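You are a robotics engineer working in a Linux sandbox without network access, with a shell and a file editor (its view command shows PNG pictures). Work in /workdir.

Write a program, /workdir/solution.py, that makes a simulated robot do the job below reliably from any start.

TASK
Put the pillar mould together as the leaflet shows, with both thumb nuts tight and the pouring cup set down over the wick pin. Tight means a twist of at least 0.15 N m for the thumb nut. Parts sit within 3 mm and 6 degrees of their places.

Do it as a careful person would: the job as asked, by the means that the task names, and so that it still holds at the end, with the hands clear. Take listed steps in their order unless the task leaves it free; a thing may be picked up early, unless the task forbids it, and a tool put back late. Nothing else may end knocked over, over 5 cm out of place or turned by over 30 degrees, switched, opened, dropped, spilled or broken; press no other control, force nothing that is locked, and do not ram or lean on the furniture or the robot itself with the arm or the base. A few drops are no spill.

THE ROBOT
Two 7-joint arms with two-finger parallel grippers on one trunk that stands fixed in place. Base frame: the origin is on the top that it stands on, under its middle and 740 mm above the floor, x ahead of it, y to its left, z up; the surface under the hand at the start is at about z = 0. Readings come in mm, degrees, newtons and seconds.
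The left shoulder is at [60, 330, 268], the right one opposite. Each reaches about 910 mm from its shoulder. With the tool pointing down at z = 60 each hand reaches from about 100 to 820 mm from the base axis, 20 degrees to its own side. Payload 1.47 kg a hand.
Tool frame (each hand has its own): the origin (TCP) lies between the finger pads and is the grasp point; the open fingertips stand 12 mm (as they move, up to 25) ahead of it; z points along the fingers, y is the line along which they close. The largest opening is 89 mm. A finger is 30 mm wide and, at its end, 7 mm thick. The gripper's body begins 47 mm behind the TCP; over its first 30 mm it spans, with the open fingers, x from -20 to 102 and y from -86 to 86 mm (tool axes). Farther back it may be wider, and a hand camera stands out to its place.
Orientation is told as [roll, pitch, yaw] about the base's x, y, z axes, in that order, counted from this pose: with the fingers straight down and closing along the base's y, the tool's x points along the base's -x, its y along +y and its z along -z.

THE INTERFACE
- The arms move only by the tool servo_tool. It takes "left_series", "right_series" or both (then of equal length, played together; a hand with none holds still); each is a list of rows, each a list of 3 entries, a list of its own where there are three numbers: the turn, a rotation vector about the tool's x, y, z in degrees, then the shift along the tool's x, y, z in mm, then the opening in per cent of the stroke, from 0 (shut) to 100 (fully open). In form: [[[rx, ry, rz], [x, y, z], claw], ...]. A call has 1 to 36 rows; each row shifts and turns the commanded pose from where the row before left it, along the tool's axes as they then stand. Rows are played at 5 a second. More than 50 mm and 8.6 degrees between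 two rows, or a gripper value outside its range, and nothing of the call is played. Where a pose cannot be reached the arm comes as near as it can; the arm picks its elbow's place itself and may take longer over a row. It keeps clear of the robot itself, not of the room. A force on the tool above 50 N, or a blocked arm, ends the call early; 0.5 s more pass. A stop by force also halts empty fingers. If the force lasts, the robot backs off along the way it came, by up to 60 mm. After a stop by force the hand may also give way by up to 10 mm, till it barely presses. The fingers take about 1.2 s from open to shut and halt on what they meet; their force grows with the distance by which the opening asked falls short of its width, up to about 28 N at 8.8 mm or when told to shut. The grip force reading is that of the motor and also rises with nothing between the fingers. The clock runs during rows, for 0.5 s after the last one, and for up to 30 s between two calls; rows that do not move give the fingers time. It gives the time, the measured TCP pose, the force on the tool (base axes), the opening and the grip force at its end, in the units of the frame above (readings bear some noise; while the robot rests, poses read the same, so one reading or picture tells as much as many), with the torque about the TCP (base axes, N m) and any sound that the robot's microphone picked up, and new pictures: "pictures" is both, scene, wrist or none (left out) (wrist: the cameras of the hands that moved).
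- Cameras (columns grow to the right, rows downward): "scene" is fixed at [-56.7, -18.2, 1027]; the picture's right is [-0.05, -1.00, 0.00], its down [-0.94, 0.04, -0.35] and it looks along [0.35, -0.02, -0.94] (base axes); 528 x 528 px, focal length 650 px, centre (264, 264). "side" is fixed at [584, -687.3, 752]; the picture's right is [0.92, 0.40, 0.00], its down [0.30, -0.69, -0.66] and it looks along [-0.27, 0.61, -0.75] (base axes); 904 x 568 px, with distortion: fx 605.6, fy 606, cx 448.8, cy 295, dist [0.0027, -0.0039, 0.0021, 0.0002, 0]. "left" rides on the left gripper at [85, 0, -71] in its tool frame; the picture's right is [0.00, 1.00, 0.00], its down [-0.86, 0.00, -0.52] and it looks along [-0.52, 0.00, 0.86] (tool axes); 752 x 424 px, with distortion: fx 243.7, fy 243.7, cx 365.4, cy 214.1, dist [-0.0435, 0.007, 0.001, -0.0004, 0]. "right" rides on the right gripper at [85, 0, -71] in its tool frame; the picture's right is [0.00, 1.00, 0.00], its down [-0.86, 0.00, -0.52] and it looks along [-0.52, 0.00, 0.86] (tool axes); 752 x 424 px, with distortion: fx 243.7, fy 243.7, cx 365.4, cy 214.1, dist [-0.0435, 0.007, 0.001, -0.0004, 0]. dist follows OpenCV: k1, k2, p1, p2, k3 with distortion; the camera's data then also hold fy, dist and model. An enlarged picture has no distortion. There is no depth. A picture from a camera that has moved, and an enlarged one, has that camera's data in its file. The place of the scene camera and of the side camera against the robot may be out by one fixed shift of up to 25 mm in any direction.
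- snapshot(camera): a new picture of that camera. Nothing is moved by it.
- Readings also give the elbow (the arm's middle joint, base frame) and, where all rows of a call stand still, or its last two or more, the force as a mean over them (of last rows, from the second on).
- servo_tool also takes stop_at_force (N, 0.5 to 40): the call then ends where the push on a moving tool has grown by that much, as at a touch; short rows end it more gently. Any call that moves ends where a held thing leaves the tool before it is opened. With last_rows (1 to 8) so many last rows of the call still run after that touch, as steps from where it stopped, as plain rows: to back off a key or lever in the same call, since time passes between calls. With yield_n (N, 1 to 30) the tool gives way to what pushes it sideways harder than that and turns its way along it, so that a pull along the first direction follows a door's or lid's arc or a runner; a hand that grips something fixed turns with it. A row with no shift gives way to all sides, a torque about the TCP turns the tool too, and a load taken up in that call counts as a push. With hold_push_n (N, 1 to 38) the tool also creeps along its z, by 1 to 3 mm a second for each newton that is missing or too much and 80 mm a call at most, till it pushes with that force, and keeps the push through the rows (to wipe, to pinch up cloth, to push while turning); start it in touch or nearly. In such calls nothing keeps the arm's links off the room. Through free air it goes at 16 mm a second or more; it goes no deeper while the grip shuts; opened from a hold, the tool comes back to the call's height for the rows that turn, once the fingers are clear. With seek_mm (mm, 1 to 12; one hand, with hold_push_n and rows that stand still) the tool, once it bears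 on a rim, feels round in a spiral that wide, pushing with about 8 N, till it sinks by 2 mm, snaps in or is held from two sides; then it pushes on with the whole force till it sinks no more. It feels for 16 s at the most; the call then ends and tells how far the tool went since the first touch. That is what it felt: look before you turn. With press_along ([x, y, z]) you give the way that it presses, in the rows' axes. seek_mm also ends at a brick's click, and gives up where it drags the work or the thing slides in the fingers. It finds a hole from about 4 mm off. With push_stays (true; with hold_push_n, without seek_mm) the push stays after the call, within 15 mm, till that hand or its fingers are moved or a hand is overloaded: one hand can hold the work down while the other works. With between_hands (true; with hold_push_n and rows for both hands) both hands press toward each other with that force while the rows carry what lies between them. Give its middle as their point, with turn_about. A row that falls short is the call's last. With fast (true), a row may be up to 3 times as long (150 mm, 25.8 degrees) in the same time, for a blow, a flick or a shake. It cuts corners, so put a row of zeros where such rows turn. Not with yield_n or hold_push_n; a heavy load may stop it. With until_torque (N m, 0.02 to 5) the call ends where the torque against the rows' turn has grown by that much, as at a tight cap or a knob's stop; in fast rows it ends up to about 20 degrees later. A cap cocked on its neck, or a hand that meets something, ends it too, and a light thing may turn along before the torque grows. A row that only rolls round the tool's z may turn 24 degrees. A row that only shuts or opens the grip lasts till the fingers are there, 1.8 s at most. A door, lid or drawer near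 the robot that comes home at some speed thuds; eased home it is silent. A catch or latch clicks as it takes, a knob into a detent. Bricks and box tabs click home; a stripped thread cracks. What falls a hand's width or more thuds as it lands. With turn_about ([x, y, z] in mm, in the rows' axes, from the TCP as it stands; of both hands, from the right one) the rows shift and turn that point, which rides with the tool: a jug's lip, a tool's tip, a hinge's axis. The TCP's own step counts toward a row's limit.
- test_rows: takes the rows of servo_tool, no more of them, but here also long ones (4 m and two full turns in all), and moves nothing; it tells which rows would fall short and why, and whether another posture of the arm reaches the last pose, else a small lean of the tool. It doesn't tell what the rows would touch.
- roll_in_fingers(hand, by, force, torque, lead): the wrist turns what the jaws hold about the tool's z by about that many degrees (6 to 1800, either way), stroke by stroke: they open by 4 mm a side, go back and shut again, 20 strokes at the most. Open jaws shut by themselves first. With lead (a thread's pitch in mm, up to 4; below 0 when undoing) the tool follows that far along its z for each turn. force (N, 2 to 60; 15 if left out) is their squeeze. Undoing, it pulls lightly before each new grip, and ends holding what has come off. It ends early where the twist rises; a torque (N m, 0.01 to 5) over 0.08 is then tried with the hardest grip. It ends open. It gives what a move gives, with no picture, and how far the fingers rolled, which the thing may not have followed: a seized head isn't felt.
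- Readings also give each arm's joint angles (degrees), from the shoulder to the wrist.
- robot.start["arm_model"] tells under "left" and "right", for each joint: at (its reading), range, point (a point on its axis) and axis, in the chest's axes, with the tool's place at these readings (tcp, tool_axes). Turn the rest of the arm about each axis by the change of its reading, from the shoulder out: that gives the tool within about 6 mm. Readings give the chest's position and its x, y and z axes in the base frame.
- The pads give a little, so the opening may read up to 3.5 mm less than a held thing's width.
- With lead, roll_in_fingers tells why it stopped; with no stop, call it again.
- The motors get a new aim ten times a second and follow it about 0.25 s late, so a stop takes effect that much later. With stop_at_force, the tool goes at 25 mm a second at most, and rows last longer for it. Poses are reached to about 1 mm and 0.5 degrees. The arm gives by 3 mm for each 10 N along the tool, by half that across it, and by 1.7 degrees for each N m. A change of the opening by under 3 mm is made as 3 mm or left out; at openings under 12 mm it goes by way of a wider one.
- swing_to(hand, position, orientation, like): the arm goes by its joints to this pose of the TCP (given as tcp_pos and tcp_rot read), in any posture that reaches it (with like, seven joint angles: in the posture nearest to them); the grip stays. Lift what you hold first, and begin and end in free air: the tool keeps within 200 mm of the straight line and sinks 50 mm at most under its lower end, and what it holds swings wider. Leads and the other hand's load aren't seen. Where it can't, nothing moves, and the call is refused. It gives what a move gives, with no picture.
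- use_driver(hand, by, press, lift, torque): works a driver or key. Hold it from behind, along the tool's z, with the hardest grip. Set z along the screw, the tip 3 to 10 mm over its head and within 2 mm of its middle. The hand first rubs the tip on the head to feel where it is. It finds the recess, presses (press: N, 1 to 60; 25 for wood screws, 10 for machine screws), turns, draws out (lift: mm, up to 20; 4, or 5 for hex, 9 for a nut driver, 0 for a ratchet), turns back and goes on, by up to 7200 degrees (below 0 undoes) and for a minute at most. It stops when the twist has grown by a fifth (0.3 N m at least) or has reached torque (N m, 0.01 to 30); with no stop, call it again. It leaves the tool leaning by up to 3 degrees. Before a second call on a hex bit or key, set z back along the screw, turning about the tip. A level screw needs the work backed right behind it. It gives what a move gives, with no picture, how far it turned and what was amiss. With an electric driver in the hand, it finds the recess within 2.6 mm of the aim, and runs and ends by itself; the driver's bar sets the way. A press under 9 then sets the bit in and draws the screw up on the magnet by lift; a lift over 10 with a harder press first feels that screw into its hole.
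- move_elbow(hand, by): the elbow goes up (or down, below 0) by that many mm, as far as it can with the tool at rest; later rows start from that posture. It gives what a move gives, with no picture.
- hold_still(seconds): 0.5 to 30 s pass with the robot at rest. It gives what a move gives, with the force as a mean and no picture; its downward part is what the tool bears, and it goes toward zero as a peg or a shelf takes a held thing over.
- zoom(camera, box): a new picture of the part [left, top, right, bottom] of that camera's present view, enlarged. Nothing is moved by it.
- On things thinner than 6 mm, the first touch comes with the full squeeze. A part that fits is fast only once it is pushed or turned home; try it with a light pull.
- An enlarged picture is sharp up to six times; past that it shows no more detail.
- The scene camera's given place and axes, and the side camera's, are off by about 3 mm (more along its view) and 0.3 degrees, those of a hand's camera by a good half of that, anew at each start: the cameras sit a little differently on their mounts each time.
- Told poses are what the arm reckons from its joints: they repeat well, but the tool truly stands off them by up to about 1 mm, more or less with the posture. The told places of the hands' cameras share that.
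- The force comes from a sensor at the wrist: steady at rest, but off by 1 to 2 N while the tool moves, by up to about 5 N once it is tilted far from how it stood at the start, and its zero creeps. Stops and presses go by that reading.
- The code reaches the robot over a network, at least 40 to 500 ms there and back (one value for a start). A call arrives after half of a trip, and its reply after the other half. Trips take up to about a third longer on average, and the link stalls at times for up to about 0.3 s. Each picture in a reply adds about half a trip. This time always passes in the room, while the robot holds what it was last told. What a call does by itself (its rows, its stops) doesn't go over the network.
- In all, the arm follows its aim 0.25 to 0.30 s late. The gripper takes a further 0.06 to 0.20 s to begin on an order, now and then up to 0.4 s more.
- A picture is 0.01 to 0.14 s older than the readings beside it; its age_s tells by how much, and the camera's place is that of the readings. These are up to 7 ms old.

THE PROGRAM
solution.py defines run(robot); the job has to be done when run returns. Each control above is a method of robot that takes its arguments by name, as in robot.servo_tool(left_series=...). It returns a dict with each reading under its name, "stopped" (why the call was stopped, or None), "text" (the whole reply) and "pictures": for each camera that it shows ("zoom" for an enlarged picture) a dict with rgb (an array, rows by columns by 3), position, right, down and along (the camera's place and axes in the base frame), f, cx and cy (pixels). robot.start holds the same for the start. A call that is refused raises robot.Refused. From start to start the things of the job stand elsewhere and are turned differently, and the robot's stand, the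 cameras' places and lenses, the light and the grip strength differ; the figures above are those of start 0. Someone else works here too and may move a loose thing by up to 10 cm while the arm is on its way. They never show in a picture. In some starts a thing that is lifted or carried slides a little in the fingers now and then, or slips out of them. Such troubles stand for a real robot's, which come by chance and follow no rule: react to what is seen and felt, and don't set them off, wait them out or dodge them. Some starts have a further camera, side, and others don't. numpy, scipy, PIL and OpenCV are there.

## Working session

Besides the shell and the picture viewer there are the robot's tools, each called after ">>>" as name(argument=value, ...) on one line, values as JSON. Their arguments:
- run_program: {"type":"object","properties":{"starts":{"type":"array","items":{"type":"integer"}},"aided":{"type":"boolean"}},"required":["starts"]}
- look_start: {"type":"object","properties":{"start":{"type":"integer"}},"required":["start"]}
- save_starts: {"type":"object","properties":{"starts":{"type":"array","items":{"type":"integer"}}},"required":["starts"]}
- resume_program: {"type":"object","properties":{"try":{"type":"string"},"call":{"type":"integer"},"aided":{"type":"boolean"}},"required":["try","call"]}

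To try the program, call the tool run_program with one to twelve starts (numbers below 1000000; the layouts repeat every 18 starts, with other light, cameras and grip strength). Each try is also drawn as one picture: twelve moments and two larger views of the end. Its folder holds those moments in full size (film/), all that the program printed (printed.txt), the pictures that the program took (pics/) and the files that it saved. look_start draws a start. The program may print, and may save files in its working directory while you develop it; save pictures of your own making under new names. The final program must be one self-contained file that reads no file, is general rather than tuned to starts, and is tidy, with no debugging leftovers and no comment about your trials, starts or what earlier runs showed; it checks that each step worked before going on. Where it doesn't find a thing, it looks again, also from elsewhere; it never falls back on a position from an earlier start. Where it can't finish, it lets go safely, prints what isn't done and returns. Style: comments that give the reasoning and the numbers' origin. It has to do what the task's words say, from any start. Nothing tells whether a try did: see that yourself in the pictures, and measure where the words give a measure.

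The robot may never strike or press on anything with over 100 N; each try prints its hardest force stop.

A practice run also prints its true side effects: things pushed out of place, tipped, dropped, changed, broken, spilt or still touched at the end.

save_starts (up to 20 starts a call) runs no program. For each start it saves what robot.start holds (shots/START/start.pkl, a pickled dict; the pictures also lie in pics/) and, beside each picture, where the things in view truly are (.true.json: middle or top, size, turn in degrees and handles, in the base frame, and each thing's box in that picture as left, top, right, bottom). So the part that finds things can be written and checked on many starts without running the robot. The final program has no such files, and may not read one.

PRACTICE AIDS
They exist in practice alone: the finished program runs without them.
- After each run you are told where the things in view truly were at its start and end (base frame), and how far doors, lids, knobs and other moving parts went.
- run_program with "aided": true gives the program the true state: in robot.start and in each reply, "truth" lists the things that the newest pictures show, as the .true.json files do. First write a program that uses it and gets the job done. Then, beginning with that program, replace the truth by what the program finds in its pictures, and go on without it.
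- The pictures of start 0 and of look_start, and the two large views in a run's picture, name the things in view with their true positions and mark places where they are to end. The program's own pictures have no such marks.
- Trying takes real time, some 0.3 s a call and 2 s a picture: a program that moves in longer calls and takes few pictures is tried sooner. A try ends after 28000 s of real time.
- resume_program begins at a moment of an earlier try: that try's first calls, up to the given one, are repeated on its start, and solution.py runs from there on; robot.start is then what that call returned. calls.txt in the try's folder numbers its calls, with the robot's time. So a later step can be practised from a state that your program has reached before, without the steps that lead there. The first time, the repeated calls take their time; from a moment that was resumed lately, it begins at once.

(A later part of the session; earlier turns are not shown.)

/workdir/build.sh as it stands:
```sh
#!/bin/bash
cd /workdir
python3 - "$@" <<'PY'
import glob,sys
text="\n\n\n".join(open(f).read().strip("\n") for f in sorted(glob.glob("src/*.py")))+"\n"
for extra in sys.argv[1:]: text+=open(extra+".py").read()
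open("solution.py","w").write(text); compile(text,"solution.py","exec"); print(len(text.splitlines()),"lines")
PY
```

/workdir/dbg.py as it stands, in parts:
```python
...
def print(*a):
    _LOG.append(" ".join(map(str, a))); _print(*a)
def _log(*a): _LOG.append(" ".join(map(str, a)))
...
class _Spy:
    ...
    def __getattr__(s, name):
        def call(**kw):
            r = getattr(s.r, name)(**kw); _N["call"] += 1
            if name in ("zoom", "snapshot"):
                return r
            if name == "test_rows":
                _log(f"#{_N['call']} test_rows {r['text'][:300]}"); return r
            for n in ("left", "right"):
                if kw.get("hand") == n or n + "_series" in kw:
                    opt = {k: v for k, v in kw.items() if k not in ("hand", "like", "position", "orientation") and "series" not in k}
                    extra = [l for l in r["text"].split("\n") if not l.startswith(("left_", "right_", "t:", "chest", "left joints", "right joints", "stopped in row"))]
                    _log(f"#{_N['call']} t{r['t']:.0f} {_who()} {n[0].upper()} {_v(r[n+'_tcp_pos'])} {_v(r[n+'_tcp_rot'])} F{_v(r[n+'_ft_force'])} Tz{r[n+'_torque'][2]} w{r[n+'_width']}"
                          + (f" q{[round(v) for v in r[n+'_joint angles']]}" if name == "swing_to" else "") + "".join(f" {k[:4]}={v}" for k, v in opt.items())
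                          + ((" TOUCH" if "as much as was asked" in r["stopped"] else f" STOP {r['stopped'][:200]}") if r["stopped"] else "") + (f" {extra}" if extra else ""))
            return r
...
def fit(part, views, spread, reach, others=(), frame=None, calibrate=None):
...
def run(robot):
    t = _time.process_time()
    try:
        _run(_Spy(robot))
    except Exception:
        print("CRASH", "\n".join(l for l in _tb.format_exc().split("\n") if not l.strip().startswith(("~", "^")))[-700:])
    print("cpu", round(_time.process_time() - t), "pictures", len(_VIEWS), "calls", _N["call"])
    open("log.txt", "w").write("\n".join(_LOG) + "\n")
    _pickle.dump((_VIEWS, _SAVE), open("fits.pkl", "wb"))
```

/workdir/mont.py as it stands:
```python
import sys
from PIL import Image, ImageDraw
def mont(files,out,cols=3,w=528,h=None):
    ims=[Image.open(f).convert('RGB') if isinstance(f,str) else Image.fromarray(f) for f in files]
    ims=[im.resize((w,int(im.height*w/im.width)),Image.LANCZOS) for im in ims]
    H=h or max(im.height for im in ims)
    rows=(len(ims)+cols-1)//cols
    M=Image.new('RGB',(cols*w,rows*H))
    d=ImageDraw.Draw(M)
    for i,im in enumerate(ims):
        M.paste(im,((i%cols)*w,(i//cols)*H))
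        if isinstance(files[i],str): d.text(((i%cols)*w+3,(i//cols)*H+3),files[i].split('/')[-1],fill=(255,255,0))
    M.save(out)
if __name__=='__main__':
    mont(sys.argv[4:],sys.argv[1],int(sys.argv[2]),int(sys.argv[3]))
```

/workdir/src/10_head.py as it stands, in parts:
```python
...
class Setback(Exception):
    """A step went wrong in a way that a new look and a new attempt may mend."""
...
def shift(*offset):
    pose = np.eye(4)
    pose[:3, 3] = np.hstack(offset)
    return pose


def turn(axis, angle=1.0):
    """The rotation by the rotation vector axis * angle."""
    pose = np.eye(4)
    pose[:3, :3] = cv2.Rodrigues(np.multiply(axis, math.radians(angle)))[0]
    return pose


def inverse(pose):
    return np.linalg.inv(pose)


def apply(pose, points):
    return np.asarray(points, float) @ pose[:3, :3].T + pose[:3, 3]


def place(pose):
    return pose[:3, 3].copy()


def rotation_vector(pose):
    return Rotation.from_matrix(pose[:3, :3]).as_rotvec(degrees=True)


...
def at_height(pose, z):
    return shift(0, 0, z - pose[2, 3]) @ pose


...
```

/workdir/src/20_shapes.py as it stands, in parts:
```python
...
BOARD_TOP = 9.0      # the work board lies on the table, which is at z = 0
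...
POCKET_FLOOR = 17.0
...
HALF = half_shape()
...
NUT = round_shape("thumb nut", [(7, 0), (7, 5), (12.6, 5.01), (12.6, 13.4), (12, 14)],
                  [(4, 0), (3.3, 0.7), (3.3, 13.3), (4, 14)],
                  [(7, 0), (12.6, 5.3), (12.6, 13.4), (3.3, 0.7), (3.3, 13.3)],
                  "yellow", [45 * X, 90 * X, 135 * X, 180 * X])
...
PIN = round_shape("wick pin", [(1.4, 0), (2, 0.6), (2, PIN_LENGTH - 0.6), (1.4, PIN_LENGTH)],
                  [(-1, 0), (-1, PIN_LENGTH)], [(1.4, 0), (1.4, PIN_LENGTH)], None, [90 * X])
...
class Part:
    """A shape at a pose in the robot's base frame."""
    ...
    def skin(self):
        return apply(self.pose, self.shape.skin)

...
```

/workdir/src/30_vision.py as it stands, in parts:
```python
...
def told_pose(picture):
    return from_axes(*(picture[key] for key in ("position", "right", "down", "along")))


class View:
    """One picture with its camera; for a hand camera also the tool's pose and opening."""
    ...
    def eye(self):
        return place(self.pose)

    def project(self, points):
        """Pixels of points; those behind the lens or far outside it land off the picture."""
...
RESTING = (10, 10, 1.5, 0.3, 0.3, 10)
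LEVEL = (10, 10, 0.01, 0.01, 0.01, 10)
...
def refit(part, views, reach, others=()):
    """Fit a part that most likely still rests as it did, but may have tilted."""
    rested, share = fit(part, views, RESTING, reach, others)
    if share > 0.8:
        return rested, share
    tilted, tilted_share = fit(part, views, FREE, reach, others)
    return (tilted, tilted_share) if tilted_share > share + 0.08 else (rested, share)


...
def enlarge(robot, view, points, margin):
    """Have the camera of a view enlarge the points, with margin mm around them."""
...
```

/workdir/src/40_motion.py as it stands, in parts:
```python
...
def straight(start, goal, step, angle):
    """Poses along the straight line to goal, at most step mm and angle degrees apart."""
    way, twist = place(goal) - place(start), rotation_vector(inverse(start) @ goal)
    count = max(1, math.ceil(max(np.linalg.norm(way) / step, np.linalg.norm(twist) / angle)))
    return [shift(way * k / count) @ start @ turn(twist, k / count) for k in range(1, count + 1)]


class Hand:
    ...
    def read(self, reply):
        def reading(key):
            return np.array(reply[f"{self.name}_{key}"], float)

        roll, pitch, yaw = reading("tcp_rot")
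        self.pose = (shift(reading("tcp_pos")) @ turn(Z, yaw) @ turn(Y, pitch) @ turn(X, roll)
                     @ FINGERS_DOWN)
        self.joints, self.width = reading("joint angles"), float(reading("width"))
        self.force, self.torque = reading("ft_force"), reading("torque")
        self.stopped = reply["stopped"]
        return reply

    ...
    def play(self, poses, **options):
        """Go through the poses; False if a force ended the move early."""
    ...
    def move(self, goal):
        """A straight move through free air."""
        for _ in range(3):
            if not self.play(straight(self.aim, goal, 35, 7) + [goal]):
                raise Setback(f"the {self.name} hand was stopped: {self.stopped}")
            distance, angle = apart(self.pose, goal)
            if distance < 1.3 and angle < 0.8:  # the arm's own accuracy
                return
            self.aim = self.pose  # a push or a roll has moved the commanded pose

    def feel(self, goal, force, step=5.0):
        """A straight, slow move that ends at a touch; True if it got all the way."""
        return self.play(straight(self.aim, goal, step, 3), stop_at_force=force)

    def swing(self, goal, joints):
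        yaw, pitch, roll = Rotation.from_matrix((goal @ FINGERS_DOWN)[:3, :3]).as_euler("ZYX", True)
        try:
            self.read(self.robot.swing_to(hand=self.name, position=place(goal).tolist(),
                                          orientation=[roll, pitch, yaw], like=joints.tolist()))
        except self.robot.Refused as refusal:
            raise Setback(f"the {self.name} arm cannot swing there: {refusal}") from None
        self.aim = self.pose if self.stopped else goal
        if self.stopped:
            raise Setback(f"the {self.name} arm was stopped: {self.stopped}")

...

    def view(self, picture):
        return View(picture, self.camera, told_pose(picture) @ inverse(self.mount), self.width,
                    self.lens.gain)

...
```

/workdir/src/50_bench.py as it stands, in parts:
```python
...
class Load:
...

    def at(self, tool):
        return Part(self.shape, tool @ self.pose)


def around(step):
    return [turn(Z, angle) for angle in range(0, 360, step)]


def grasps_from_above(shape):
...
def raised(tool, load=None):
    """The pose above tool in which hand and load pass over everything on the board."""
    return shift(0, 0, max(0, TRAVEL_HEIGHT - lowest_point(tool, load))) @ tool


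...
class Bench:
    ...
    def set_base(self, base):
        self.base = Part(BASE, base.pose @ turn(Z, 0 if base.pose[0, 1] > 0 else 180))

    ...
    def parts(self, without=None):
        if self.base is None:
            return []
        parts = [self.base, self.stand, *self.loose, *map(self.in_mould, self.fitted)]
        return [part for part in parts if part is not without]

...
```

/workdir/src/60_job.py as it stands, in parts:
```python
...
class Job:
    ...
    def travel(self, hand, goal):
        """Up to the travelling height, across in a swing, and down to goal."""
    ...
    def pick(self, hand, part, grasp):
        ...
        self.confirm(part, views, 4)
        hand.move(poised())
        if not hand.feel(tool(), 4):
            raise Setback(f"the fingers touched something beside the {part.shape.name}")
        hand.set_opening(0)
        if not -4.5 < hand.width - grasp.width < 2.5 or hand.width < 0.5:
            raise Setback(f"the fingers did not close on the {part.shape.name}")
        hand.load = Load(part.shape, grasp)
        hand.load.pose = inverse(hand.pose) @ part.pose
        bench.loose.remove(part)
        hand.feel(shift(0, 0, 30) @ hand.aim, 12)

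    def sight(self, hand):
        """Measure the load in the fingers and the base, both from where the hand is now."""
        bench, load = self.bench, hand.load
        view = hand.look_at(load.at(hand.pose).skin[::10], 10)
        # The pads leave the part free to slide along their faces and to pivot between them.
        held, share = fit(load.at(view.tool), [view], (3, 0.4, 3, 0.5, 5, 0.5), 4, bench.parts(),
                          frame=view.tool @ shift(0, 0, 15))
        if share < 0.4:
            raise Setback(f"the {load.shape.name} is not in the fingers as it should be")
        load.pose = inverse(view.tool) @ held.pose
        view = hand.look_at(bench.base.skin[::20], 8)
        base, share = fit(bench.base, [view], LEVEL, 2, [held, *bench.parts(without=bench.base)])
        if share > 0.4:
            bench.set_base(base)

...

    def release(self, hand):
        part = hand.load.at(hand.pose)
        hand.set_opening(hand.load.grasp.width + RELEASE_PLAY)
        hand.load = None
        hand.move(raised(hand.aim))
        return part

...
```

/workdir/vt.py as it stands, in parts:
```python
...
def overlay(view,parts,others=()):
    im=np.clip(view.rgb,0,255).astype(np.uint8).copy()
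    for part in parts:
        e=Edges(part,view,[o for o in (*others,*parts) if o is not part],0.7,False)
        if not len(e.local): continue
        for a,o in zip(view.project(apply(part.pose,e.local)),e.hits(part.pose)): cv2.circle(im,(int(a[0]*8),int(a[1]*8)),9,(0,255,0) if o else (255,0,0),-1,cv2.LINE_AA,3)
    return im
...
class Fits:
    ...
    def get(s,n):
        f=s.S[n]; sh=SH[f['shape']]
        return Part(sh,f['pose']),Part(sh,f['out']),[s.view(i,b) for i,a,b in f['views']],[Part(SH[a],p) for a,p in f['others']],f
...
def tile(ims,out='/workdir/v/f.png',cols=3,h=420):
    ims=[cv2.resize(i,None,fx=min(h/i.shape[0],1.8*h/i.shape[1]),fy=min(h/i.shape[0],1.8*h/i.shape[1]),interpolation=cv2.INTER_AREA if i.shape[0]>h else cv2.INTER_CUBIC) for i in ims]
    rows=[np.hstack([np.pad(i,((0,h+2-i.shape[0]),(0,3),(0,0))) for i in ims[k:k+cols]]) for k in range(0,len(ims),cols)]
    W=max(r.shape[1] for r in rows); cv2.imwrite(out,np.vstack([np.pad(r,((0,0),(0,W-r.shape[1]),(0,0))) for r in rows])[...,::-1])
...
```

```bash
cd /workdir
python3 - <<'EOF'
def sub(p,pairs):
    s=open(p).read()
    for a,b in pairs:
        assert s.count(a)==1,(p,a,s.count(a))
        s=s.replace(a,b)
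    open(p,'w').write(s)
open('/workdir/ed.py','w').write('''def sub(p,*pairs):
    p='/workdir/'+p; s=open(p).read()
    for a,b in zip(pairs[::2],pairs[1::2]):
        assert s.count(a)==1,(p,a,s.count(a))
        s=s.replace(a,b)
    open(p,'w').write(s)
def between(p,a,b,new):
    """replace from the start of a up to (not including) b"""
    p='/workdir/'+p; s=open(p).read()
    assert s.count(a)==1,(p,a,s.count(a))
    i=s.index(a); j=len(s) if b is None else s.index(b,i+1)
    open(p,'w').write(s[:i]+new+s[j:])
''')
from ed import sub,between
between('src/40_motion.py','    def view(self, picture):',None,'''    def rest(self):
        """The arm creeps on by some tenths of a millimetre after a call; wait that out."""
        if not self.rested:
            self.read(self.robot.hold_still(seconds=0.5))
            self.rested = True

    def view(self, picture):
        """Pictures and TCP readings disagree by about 1 mm; rows go by the readings."""
        tool = told_pose(picture) @ inverse(self.mount)  # its axes have more digits
        tool[:3, 3] = place(self.pose)
        return View({**picture, "position": place(tool @ self.mount)}, self.camera, tool,
                    self.width, self.lens.gain)

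    def look_around(self):
        self.rest()
        return self.view(self.robot.snapshot(camera=self.name)["pictures"][self.name])

    def look_at(self, points, margin):
        """An enlarged picture of the points, with margin mm around them."""
        self.rest()
        self.lens.told = self.pose @ self.mount
        return self.view(enlarge(self.robot, self.lens, points, margin))
''')
sub('src/40_motion.py','''        self.stopped = reply["stopped"]
''','''        self.stopped, self.rested = reply["stopped"], False
''','''        for _ in range(3):
            if not self.play(straight(self.aim, goal, 35, 7) + [goal]):''','''        for _ in range(3):
            if not self.play(straight(self.aim, goal, 35, 7)):''','''            if distance < 1.3 and angle < 0.8:  # the arm's own accuracy''','''            if distance < 2.2 and angle < 1.3:  # what friction in the joints may leave''',
'''    def swing(self''','''    def home_in(self, goal, point, force):
        """Come down the last few mm to goal so that point (tool frame) is right over its place.

        Friction leaves the joints up to 1 mm short, so each step adds what the one before
        left undone. Returns that correction, for going on downward; None after a touch.
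        """
        bias, target = np.eye(4), apply(goal, point)
        for height in (6, 4.5, 3, 1.5, 0):
            if not self.feel(bias @ shift(0, 0, height) @ goal, force):
                return None
            miss = 0.8 * (target - apply(self.pose, point))
            twist = 0.8 * rotation_vector(goal @ inverse(self.pose))[2]
            bias = shift(target + (*miss[:2], 0)) @ turn(Z, twist) @ shift(-target) @ bias
        return bias

    def swing(self''')
sub('src/50_bench.py','''    def at(self, tool):
        return Part(self.shape, tool @ self.pose)
''','''    def at(self, tool):
        return Part(self.shape, tool @ self.pose)

    def squash(self, width):
        """The halves are rubber: in the grip they narrow to the fingers' opening."""
        narrowing = np.diag([1, width / self.grasp.width if self.shape is HALF else 1, 1, 1])
        return self.grasp.pose @ narrowing @ inverse(self.grasp.pose)
''')
between('src/60_job.py','    def sight(self, hand):','    def release(','''    def sight_load(self, hand):
        """Measure how the load sits in the fingers now."""
        load = hand.load
        view = hand.look_at(load.at(hand.pose).skin[::10], 10)
        squash = load.squash(hand.width)
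        # The pads leave the part free to slide along their faces and to pivot between them.
        spread = (0.3, 1, 0.3, 0.5, 0.1, 0.1) if load.shape is PIN else (3, 1, 3, 0.5, 5, 0.5)
        held, share = fit(Part(load.shape, view.tool @ load.pose @ squash), [view], spread, 4,
                          self.bench.parts(), frame=view.tool @ shift(0, 0, 15))
        if share < 0.4:
            raise Setback(f"the {load.shape.name} is not in the fingers as it should be")
        load.pose = inverse(view.tool) @ held.pose @ inverse(squash)

    def sight_base(self, hand):
        """Measure the base from where the hand is: the arm's small errors vary with its posture."""
        bench = self.bench
        view = hand.look_at(bench.base.skin[::20], 8)
        others = bench.parts(without=bench.base) + ([hand.load.at(view.tool)] if hand.load else [])
        base, share = fit(bench.base, [view], LEVEL, 3, others)
        if share > 0.4:
            bench.set_base(base)

    def insert(self, hand, step, seat):
        bench = self.bench

        def tool(height, aside=0.0):
            return bench.base.pose @ seat @ shift(0, aside, height) @ inverse(hand.load.pose)

        aside = 3.0 if step.shape is HALF else 0.0
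        self.travel(hand, raised(tool(0, aside), hand.load))
        self.sight_load(hand)
        self.sight_base(hand)
        if not hand.feel(raised(tool(0, aside), hand.load), 4) or not hand.feel(tool(step.entry + 9, aside), 4):
            raise Setback(f"the {step.name} touched something above its place")
        for attempt in range(4):
            self.sight_load(hand)
            self.sight_base(hand)
            bias = hand.home_in(tool(step.entry + 1.5), place(hand.load.pose), step.push)
            if bias is not None:
                hand.feel(bias @ tool(-3), step.push, step=2.5)
            height = (hand.pose - tool(0))[2, 3]
            if height < 1.5 or step.shape is NUT and height < step.entry - 1:
                return
            hand.move(tool(step.entry + 9))
        raise Setback(f"the {step.name} does not go home")

''')
sub('src/60_job.py','''        hand.load.pose = inverse(hand.pose) @ part.pose
''','''        hand.load.pose = inverse(hand.pose) @ part.pose
        hand.load.pose = shift(0, -apply(hand.load.pose, apply(grasp.pose, (0, 0, 15)))[1], 0) @ hand.load.pose
''')
sub('dbg.py','''if kw.get("hand") == n or n + "_series" in kw:''','''if kw.get("hand") == n or n + "_series" in kw:''')
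EOF
./build.sh dbg
cat > L <<'EOF'
#!/bin/bash
# L run [grep pattern] : compact log
d=$(ls -d /workdir/runs/$(printf %03d $1)_*); shift
grep -vE "swing<|move<travel|set_opening<pick.*F\(-?0\.[0-9],-?0\.[0-9],-?0\.[0-9]\).*w(2[12]|6[3-9]|7[0-9]|4[23])" $d/log.txt | grep -E "${1:-.}" | cut -c1-${2:-200}
EOF
chmod +x L
```

```text
1595 lines
```

>>> run_program(starts=[0], aided=true)

```text
start 0: the program ran to its end; ended at 145 s after 100 calls; force stops 0; side effects: pillar pin is still touched; picture: runs/007_start0/film.png
truly, at the start (base frame, mm): wick pin middle [413.0, 80.0, 75.0], turned -90.0 degrees; mould half middle [295.0, 269.0, 49.0], turned 142.0 degrees; mould half middle [234.0, -104.0, 49.0], turned -166.0 degrees; clamp collar middle [298.0, -290.0, 21.0], turned -90.0 degrees; top plate middle [403.0, -290.0, 21.0], turned -90.0 degrees; pouring cup middle [461.0, 184.0, 25.0], turned 28.0 degrees; thumb nut middle [457.0, -33.0, 16.0], turned 145.0 degrees; thumb nut middle [491.0, -408.0, 16.0], turned 124.0 degrees; pillar mould leaflet middle [646.0, -57.0, 133.0], turned -90.0 degrees; mould base middle [363.0, -70.0, 70.0], turned -90.0 degrees; grey work board middle [373.0, -70.0, 17.0], turned -90.0 degrees
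truly, at the end (base frame, mm): wick pin middle [363.0, -70.0, 80.0], turned -95.0 degrees; mould half middle [295.0, 269.0, 49.0], turned 142.0 degrees; mould half middle [234.0, -104.0, 49.0], turned -166.0 degrees; clamp collar middle [298.0, -290.0, 21.0], turned -90.0 degrees; top plate middle [403.0, -290.0, 21.0], turned -90.0 degrees; pouring cup middle [461.0, 184.0, 25.0], turned 28.0 degrees; thumb nut middle [457.0, -33.0, 16.0], turned 145.0 degrees; thumb nut middle [491.0, -408.0, 16.0], turned 124.0 degrees; mould base middle [363.0, -70.0, 70.0], turned -90.0 degrees; grey work board middle [373.0, -70.0, 17.0], turned -90.0 degrees; pillar mould leaflet middle [646.0, -57.0, 133.0], turned -90.0 degrees
CRASH Traceback (most recent call last):
  File "solution.py", line 1590, in run
    _run(_Spy(robot))
  File "solution.py", line 1515, in run
    Job(robot).run()
  File "solution.py", line 1509, in run
    self.do(step)
  File "solution.py", line 1495, in do
    self.insert(hand, step, seat)
  File "solution.py", line 1471, in insert
    raise Setback(f"the {step.name} does not go home")
<run_path>.Setback: the wick pin does not go home

cpu 10 pictures 32 calls 100
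```

```bash
cd /workdir; ./L 7 | grep -v by_colour | sed -n 2,60p
```

```text
   fit2 calibrate mould base (362.76,-70.30,69.50) yaw -90.16 tilt 0.01 share 0.93 moved (0.9,-0.6,-0.0) (0.0,-0.0,-0.2) fix [1.81 1.2  1.68] [ 0.17  0.   -0.02]
   fit3 calibrate mould base (363.05,-69.97,69.50) yaw -89.86 tilt 0.00 share 0.95 moved (0.3,0.3,-0.0) (-0.0,-0.0,0.3) fix [ 0.24  1.33 -3.24] [ 0.09 -0.04 -0.03]
   fit13 find_plate<survey top plate (404.13,-289.59,21.13) yaw 90.03 tilt 0.37 share 1.00 moved (0.1,0.4,4.1) (0.4,0.1,0.0)
   fit14 find_pin<survey wick pin (413.41,79.87,74.18) yaw -89.86 tilt 0.22 share 0.97 moved (0.7,-0.3,-0.3) (-0.1,0.2,0.0)
   fit15 confirm<pick wick pin (413.24,79.85,74.00) yaw -89.95 tilt 0.30 share 0.83 moved (-0.2,-0.0,-0.2) (-0.0,0.1,-0.1)
#47 t82 feel<pick L (413.6,79.9,172.4) (-0.1,0.0,-180.0) F(-0.1,0.3,0.3) Tz0.0 w21.7 stop=4
   fit16 confirm<pick wick pin (413.22,79.89,73.79) yaw -89.96 tilt 0.31 share 0.87 moved (-0.0,0.0,-0.2) (-0.0,0.0,-0.0)
#50 t85 move<pick L (413.6,79.9,172.6) (-0.1,0.0,-180.0) F(0.2,0.2,0.2) Tz-0.01 w21.7
#51 t88 feel<pick L (413.2,79.6,130.9) (-0.1,0.0,-180.0) F(0.3,0.0,0.0) Tz0.0 w21.7 stop=4
#52 t89 set_opening<pick L (413.2,79.6,130.7) (-0.1,0.0,-180.0) F(0.2,0.4,0.1) Tz-0.01 w4.0
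#53 t91 feel<pick L (413.0,79.9,161.0) (-0.1,0.0,-180.0) F(0.0,0.1,-0.3) Tz-0.02 w4.0 stop=12
   fit17 sight_load<insert wick pin (362.98,-69.89,230.18) yaw -89.89 tilt 0.24 share 0.90 moved (-0.0,0.2,0.0) (0.2,-0.0,0.0)
   fit18 sight_base<insert mould base (362.95,-70.18,69.50) yaw -90.16 tilt 0.01 share 0.94 moved (-0.1,-0.2,-0.0) (0.0,-0.0,-0.3)
#59 t98 feel<insert L (362.6,-69.9,287.1) (-0.2,0.3,-179.9) F(-0.1,0.4,-0.1) Tz-0.01 w4.0 stop=4
#60 t104 feel<insert L (363.1,-69.8,155.2) (0.2,0.3,179.6) F(0.2,0.0,0.1) Tz-0.01 w4.0 stop=4
   fit19 sight_load<insert wick pin (363.25,-70.10,98.17) yaw -90.39 tilt 0.14 share 0.82 moved (-0.0,-0.1,0.0) (0.0,-0.0,0.0)
   fit20 sight_base<insert mould base (362.54,-70.17,69.50) yaw -90.13 tilt 0.01 share 0.94 moved (-0.4,0.0,0.0) (0.0,0.0,0.0)
#64 t108 feel<home_in L (363.2,-70.0,153.7) (0.2,0.3,179.6) F(-0.1,0.4,-0.1) Tz-0.01 w4.0 stop=4
#65 t109 feel<home_in L (362.2,-69.9,151.9) (0.2,0.4,-179.9) F(0.3,0.1,0.1) Tz-0.01 w4.0 stop=4
#66 t110 feel<home_in L (362.5,-69.8,150.8) (0.2,0.3,-179.9) F(0.3,0.3,0.0) Tz-0.01 w4.0 stop=4
#67 t111 feel<home_in L (362.3,-69.8,149.4) (0.2,0.3,179.6) F(0.1,0.1,0.2) Tz-0.01 w4.0 stop=4
#68 t112 feel<home_in L (362.5,-69.3,149.1) (0.3,0.3,179.6) F(-0.2,0.0,3.0) Tz-0.01 w4.0 stop=4
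#69 t113 feel<insert L (362.6,-69.8,149.1) (0.2,0.3,179.6) F(-0.1,0.4,0.7) Tz-0.01 w4.0 stop=4 TOUCH
#70 t114 move<insert L (361.5,-69.8,154.3) (-0.2,0.4,-179.9) F(0.3,0.1,0.1) Tz-0.02 w4.0
   fit21 sight_load<insert wick pin (361.91,-70.02,97.11) yaw -89.89 tilt 0.15 share 0.87 moved (0.0,0.1,0.1) (-0.4,-0.0,-0.0)
   fit22 sight_base<insert mould base (362.74,-70.38,69.50) yaw -90.13 tilt 0.01 share 0.94 moved (0.2,-0.2,-0.0) (0.0,0.0,-0.0)
#74 t118 feel<home_in L (361.5,-69.9,153.1) (-0.2,0.4,-179.9) F(0.3,-0.1,-0.2) Tz-0.01 w4.0 stop=4
#75 t119 feel<home_in L (362.4,-69.8,151.6) (-0.3,0.2,-179.9) F(-0.2,0.0,-0.4) Tz-0.01 w4.0 stop=4
#76 t120 feel<home_in L (362.2,-70.2,150.6) (-0.7,0.3,179.6) F(0.0,-0.2,0.0) Tz-0.01 w4.0 stop=4
#77 t121 feel<home_in L (363.2,-71.4,149.1) (-0.7,0.2,179.6) F(-0.3,0.0,1.5) Tz-0.01 w4.0 stop=4
#78 t122 feel<home_in L (362.9,-70.8,149.2) (-0.5,0.4,-179.9) F(0.3,0.0,3.9) Tz-0.01 w4.0 stop=4
#79 t124 feel<insert L (363.1,-70.9,149.2) (-0.6,0.3,-179.9) F(0.3,0.2,0.7) Tz-0.02 w4.0 stop=4 TOUCH
#80 t125 move<insert L (362.0,-69.7,153.9) (-0.2,0.3,179.6) F(0.0,0.1,-0.3) Tz-0.01 w4.0
   fit23 sight_load<insert wick pin (362.25,-70.00,96.90) yaw -90.40 tilt 0.10 share 0.81 moved (-0.0,-0.1,0.0) (0.1,-0.0,0.0)
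   fit24 sight_base<insert mould base (362.72,-70.28,69.50) yaw -90.16 tilt 0.01 share 0.93 moved (-0.0,0.1,-0.0) (0.0,-0.0,-0.0)
#84 t128 feel<home_in L (362.2,-69.9,152.9) (-0.2,0.2,179.6) F(0.1,0.1,-0.3) Tz-0.02 w4.0 stop=4
#85 t129 feel<home_in L (362.1,-69.9,151.9) (-0.2,0.3,179.6) F(-0.1,0.1,-0.2) Tz-0.01 w4.0 stop=4
#86 t130 feel<home_in L (362.1,-70.1,149.3) (-0.2,0.2,179.6) F(0.1,-0.1,-0.1) Tz-0.01 w4.0 stop=4
#87 t131 feel<home_in L (363.0,-70.2,149.1) (-0.1,0.1,-179.9) F(-0.6,0.0,1.1) Tz-0.01 w4.0 stop=4
#88 t132 feel<home_in L (363.4,-69.8,149.1) (0.0,0.2,-179.9) F(-0.8,-0.2,3.3) Tz-0.01 w4.0 stop=4
#89 t134 feel<insert L (362.9,-69.5,149.1) (0.0,0.4,179.7) F(0.2,0.0,0.7) Tz-0.01 w4.0 stop=4 TOUCH
#90 t135 move<insert L (362.2,-70.0,154.4) (-0.5,0.0,179.7) F(0.8,0.0,-0.5) Tz-0.01 w4.0
   fit25 sight_load<insert wick pin (362.02,-70.09,97.36) yaw -90.36 tilt 0.44 share 0.84 moved (-0.0,0.1,0.0) (0.1,-0.0,0.0)
   fit26 sight_base<insert mould base (362.58,-70.25,69.50) yaw -90.14 tilt 0.02 share 0.94 moved (-0.1,0.0,-0.0) (0.0,0.0,0.0)
#94 t138 feel<home_in L (362.3,-70.3,153.3) (-0.5,-0.1,179.6) F(0.4,-0.2,-0.1) Tz-0.01 w4.0 stop=4
#95 t139 feel<home_in L (363.0,-70.3,150.9) (-0.4,0.1,-179.8) F(-0.2,-0.4,-0.3) Tz0.0 w4.0 stop=4
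#96 t140 feel<home_in L (362.7,-70.3,149.7) (-0.4,0.2,179.6) F(-0.2,0.1,0.4) Tz-0.01 w4.0 stop=4
#97 t142 feel<home_in L (362.8,-70.4,149.1) (-0.4,0.2,179.6) F(-0.3,0.2,1.2) Tz-0.01 w4.0 stop=4
#98 t143 feel<home_in L (363.1,-70.8,149.1) (-0.3,0.3,-179.8) F(-0.4,0.6,3.7) Tz-0.01 w4.0 stop=4
#99 t144 feel<insert L (363.2,-70.9,149.0) (-0.3,0.3,-179.8) F(0.2,0.2,0.9) Tz-0.01 w4.0 stop=4 TOUCH
#100 t145 move<insert L (361.8,-70.0,154.2) (-0.4,0.3,179.6) F(0.3,-0.1,-0.3) Tz-0.02 w4.0
CRASH Traceback (most recent call last):
  File "solution.py", line 1590, in run
    _run(_Spy(robot))
  File "solution.py", line 1515, in run
    Job(robot).run()
  File "solution.py", line 1509, in run
    self.do(step)
  File "solution.py", line 1495, in do
```

```bash
cd /workdir; cat > t3.py <<'EOF'
from vt import *
F=Fits(7)
ims=[]
for n in (16,17,19,21,25):
    a,b,views,others,f=F.get(n); v=views[-1]
    im=overlay(v,[b],others); c=int(v.project(b.middle)[0]); ims.append(im[:,max(0,c-70):c+70])
tile(ims,cols=8,h=700)
EOF
python3 t3.py
```

```text
(no output)
```

View /workdir/v/f.png

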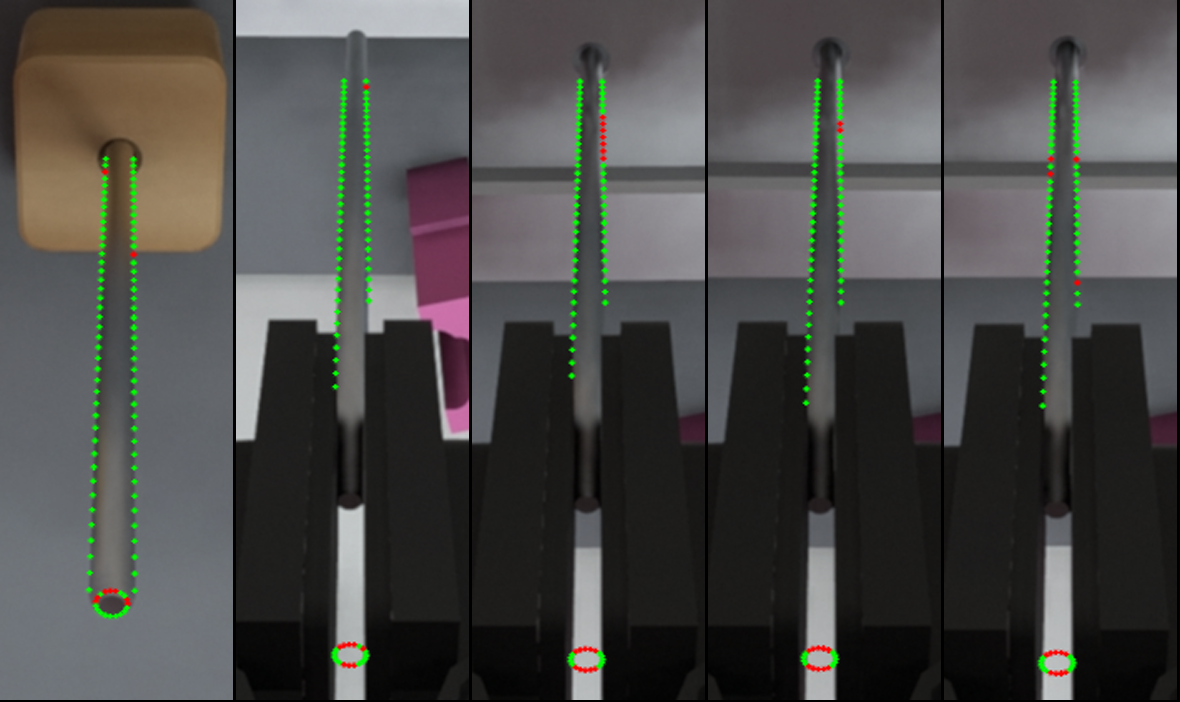

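```bash
cd /workdir
python3 - <<'EOF'
from ed import sub,between
between('src/60_job.py','    def sight_load(self, hand):','    def sight_base(','''    def sight_load(self, hand):
        """Measure how the load sits in the fingers now."""
        load = hand.load
        skin = load.at(hand.pose).skin[::10]
        view = hand.look_at([skin, skin - 15 * Z], 8)
        squash, pads = load.squash(hand.width), view.tool @ shift(0, 0, 15)
        # The pads leave the part free to slide along their faces and to pivot between them.
        spread = (0.3, 1, 0.3, 0.5, 0.1, 0.1) if load.shape is PIN else (3, 1, 3, 0.5, 5, 0.5)
        best, best_share = None, 0.4
        for angle, drop in itertools.product((0, 10, -10, 22, -22), (0, 6, 12, 18, 25)):
            guess = shift(-drop * Z) @ pads @ turn(Y, angle) @ inverse(pads) @ view.tool @ load.pose
            held, share = fit(Part(load.shape, guess @ squash), [view], spread, 4,
                              self.bench.parts(), frame=pads)
            if share > best_share:
                best, best_share = held, share
            if share > 0.75:
                break
        if best is None:
            raise Setback(f"the {load.shape.name} is not in the fingers as it should be")
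        load.pose = inverse(view.tool) @ best.pose @ inverse(squash)

''')
sub('src/60_job.py','''        if not hand.feel(raised(tool(0, aside), hand.load), 4) or not hand.feel(tool(step.entry + 9, aside), 4):
''','''        if step.shape is PIN:
            # How far the pin stands out of the fingers is felt on the floor beside its hole.
            hand.move(raised(tool(0, 9), hand.load))
            if hand.feel(tool(step.entry - 6, 9), 2):
                raise Setback("the wick pin does not reach the floor of the pocket")
            hand.load.pose = inverse(hand.pose) @ at_height(hand.load.at(hand.pose).pose,
                                                            BOARD_TOP + POCKET_FLOOR)
            hand.move(tool(step.entry + 9, 9))
            hand.move(tool(step.entry + 9))
        elif not hand.feel(raised(tool(0, aside), hand.load), 4) or not hand.feel(tool(step.entry + 9, aside), 4):
''')
EOF
./build.sh dbg
```

```text
1612 lines
```

>>> run_program(starts=[0], aided=true)

```text
start 0: the program ran to its end; ended at 85 s after 49 calls; force stops 0; side effects: none; picture: runs/008_start0/film.png
truly, at the start (base frame, mm): wick pin middle [413.0, 80.0, 75.0], turned -90.0 degrees; mould half middle [295.0, 269.0, 49.0], turned 142.0 degrees; mould half middle [234.0, -104.0, 49.0], turned -166.0 degrees; clamp collar middle [298.0, -290.0, 21.0], turned -90.0 degrees; top plate middle [403.0, -290.0, 21.0], turned -90.0 degrees; pouring cup middle [461.0, 184.0, 25.0], turned 28.0 degrees; thumb nut middle [457.0, -33.0, 16.0], turned 145.0 degrees; thumb nut middle [491.0, -408.0, 16.0], turned 124.0 degrees; pillar mould leaflet middle [646.0, -57.0, 133.0], turned -90.0 degrees; mould base middle [363.0, -70.0, 70.0],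 turned -90.0 degrees; grey work board middle [373.0, -70.0, 17.0], turned -90.0 degrees
truly, at the end (base frame, mm): wick pin middle [413.0, 80.0, 75.0], turned -90.0 degrees; mould half middle [295.0, 269.0, 49.0], turned 142.0 degrees; mould half middle [234.0, -104.0, 49.0], turned -166.0 degrees; clamp collar middle [298.0, -290.0, 21.0], turned -90.0 degrees; top plate middle [403.0, -290.0, 21.0], turned -90.0 degrees; pouring cup middle [461.0, 184.0, 25.0], turned 28.0 degrees; thumb nut middle [457.0, -33.0, 16.0], turned 145.0 degrees; thumb nut middle [491.0, -408.0, 16.0], turned 124.0 degrees; mould base middle [363.0, -70.0, 70.0], turned -90.0 degrees; grey work board middle [373.0, -70.0, 17.0], turned -90.0 degrees; pillar mould leaflet middle [646.0, -57.0, 133.0], turned -90.0 degrees
CRASH Traceback (most recent call last):
  File "solution.py", line 1607, in run
    _run(_Spy(robot))
  File "solution.py", line 1532, in run
    Job(robot).run()
  File "solution.py", line 1526, in run
    self.do(step)
  File "solution.py", line 1511, in do
    self.pick(hand, part, grasp)
  File "solution.py", line 1414, in pick
    self.confirm(part, views, 4)
  File "solution.py", line 1387, in confirm
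    raise Setback(f"the {part.shape.name} is not where it was")
<run_path>.Setback: the wick pin is not where it was

cpu 9 pictures 22 calls 49
```

```bash
cd /workdir; ./L 8 | grep -v by_colour | head -14; python3 vt.py 8 14,15,16,17,18 7 600
```

```text
   fit1 find_base mould base (361.82,-69.73,65.51) yaw 90.09 tilt 0.10 share 0.97 moved (-2.2,2.3,-4.0) (0.1,0.1,0.1)
   fit2 calibrate mould base (362.82,-70.28,69.50) yaw -90.16 tilt 0.01 share 0.92 moved (1.0,-0.5,0.0) (0.0,-0.0,-0.2) fix [1.86 1.16 1.87] [ 0.21 -0.   -0.03]
   fit3 calibrate mould base (363.00,-69.89,69.50) yaw -89.91 tilt 0.01 share 0.94 moved (0.2,0.4,-0.0) (-0.0,-0.0,0.2) fix [ 0.28  1.5  -3.19] [ 0.12 -0.05 -0.01]
   fit13 find_plate<survey top plate (403.92,-289.59,21.52) yaw 90.03 tilt 0.43 share 1.00 moved (1.9,0.3,4.5) (0.4,0.0,0.0)
   fit14 find_pin<survey wick pin (413.47,79.92,74.19) yaw -89.91 tilt 0.22 share 0.98 moved (0.7,-0.3,-0.3) (-0.1,0.2,0.0)
   fit15 confirm<pick wick pin (413.08,79.77,74.06) yaw -89.99 tilt 0.28 share 0.79 moved (-0.4,-0.1,-0.1) (-0.0,0.1,-0.1)
   fit16 confirm<pick wick pin (412.68,80.43,63.21) yaw -90.00 tilt 5.65 share 0.87 moved (-0.8,0.5,-11.0) (-5.0,-2.5,0.0)
#47 t83 feel<pick L (409.9,85.7,161.9) (5.2,2.5,-179.8) F(0.1,0.2,0.4) Tz-0.01 w21.7 stop=4
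   fit17 confirm<pick wick pin (412.75,80.31,63.47) yaw -89.94 tilt 5.62 share 0.53 moved (0.1,-0.1,0.3) (0.0,0.0,0.1)
   fit18 confirm<pick wick pin (412.61,80.62,66.95) yaw -89.94 tilt 3.17 share 0.58 moved (-0.1,0.2,3.7) (2.2,1.2,-0.0)
CRASH Traceback (most recent call last):
  File "solution.py", line 1607, in run
    _run(_Spy(robot))
  File "solution.py", line 1532, in run
```

View /workdir/v/f.png

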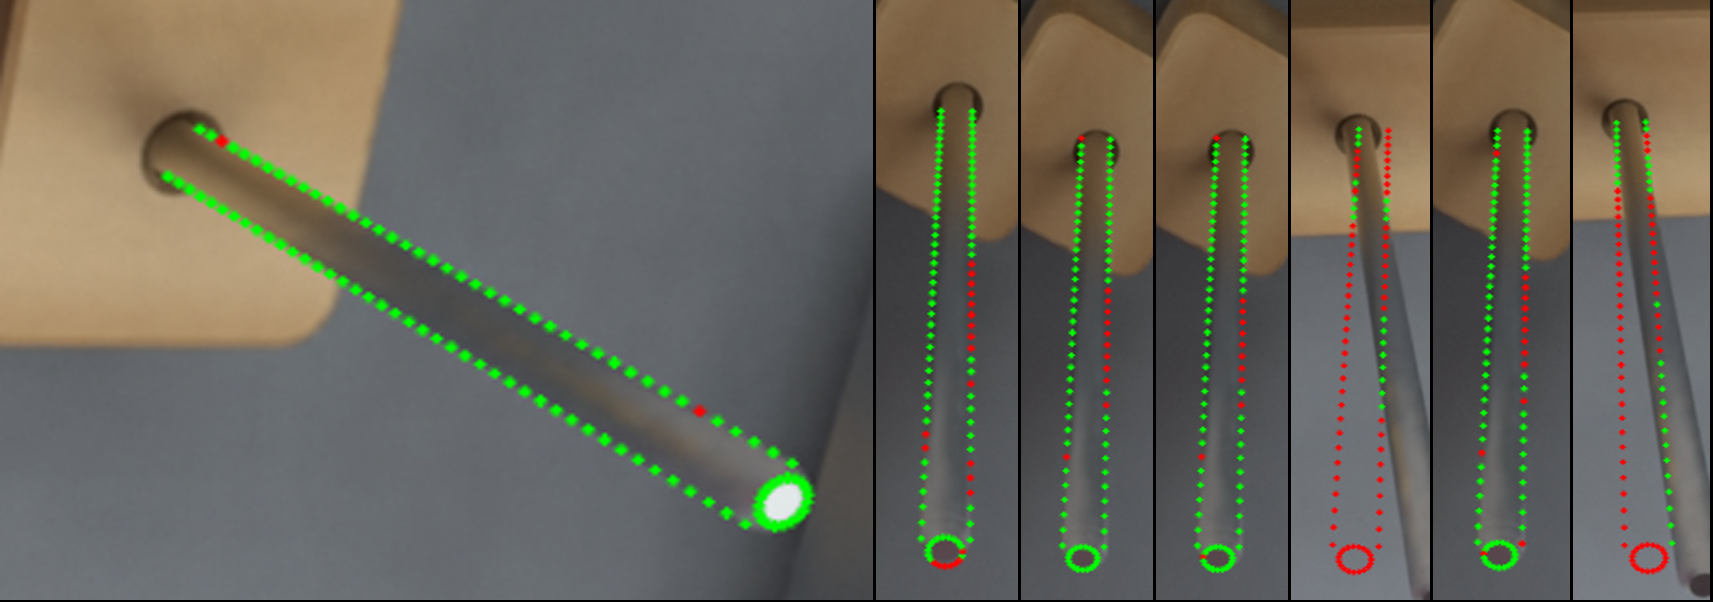

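```bash
cd /workdir; python3 - <<'EOF'
from ed import sub,between
sub('src/30_vision.py','''    rested, share = fit(part, views, RESTING, reach, others)
''','''    if part.shape is PIN and part.tilt < 10:  # it stands in a hole, and can only lean
        return fit(part, views, (1.5, 1.5, 0.3, 1.2, 1.2, 0.1), min(reach, 4), others,
                   frame=shift(place(part.pose)))
    rested, share = fit(part, views, RESTING, reach, others)
''')
sub('dbg.py','''print("CRASH", "\\n".join(l for l in _tb.format_exc().split("\\n") if not l.strip().startswith(("~", "^")))[-700:])''','''_log(_tb.format_exc()); print("CRASH", _tb.format_exc().strip().split("\\n")[-1])''')
EOF
./build.sh dbg
```

```text
1615 lines
```

>>> run_program(starts=[0], aided=true)

```text
start 0: the program ran to its end; ended at 842 s after 308 calls; force stops 0; side effects: none; picture: runs/009_start0/film.png
truly, at the start (base frame, mm): wick pin middle [413.0, 80.0, 75.0], turned -90.0 degrees; mould half middle [295.0, 269.0, 49.0], turned 142.0 degrees; mould half middle [234.0, -104.0, 49.0], turned -166.0 degrees; clamp collar middle [298.0, -290.0, 21.0], turned -90.0 degrees; top plate middle [403.0, -290.0, 21.0], turned -90.0 degrees; pouring cup middle [461.0, 184.0, 25.0], turned 28.0 degrees; thumb nut middle [457.0, -33.0, 16.0], turned 145.0 degrees; thumb nut middle [491.0, -408.0, 16.0], turned 124.0 degrees; pillar mould leaflet middle [646.0, -57.0, 133.0], turned -90.0 degrees; mould base middle [363.0, -70.0, 70.0], turned -90.0 degrees; grey work board middle [373.0, -70.0, 17.0], turned -90.0 degrees
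truly, at the end (base frame, mm): wick pin middle [363.0, -70.0, 75.0], turned -91.0 degrees; mould half middle [374.0, -70.0, 67.0], turned -90.0 degrees; mould half middle [352.0, -70.0, 67.0], turned 90.0 degrees; clamp collar middle [363.0, -70.0, 71.0], turned -90.0 degrees; top plate middle [363.0, -70.0, 111.0], turned -90.0 degrees; pouring cup middle [364.0, -71.0, 124.0], turned -92.0 degrees; thumb nut middle [363.0, -14.0, 122.0], turned 123.0 degrees; thumb nut middle [363.0, -126.0, 122.0], turned -117.0 degrees
cpu 19 pictures 76 calls 308
```

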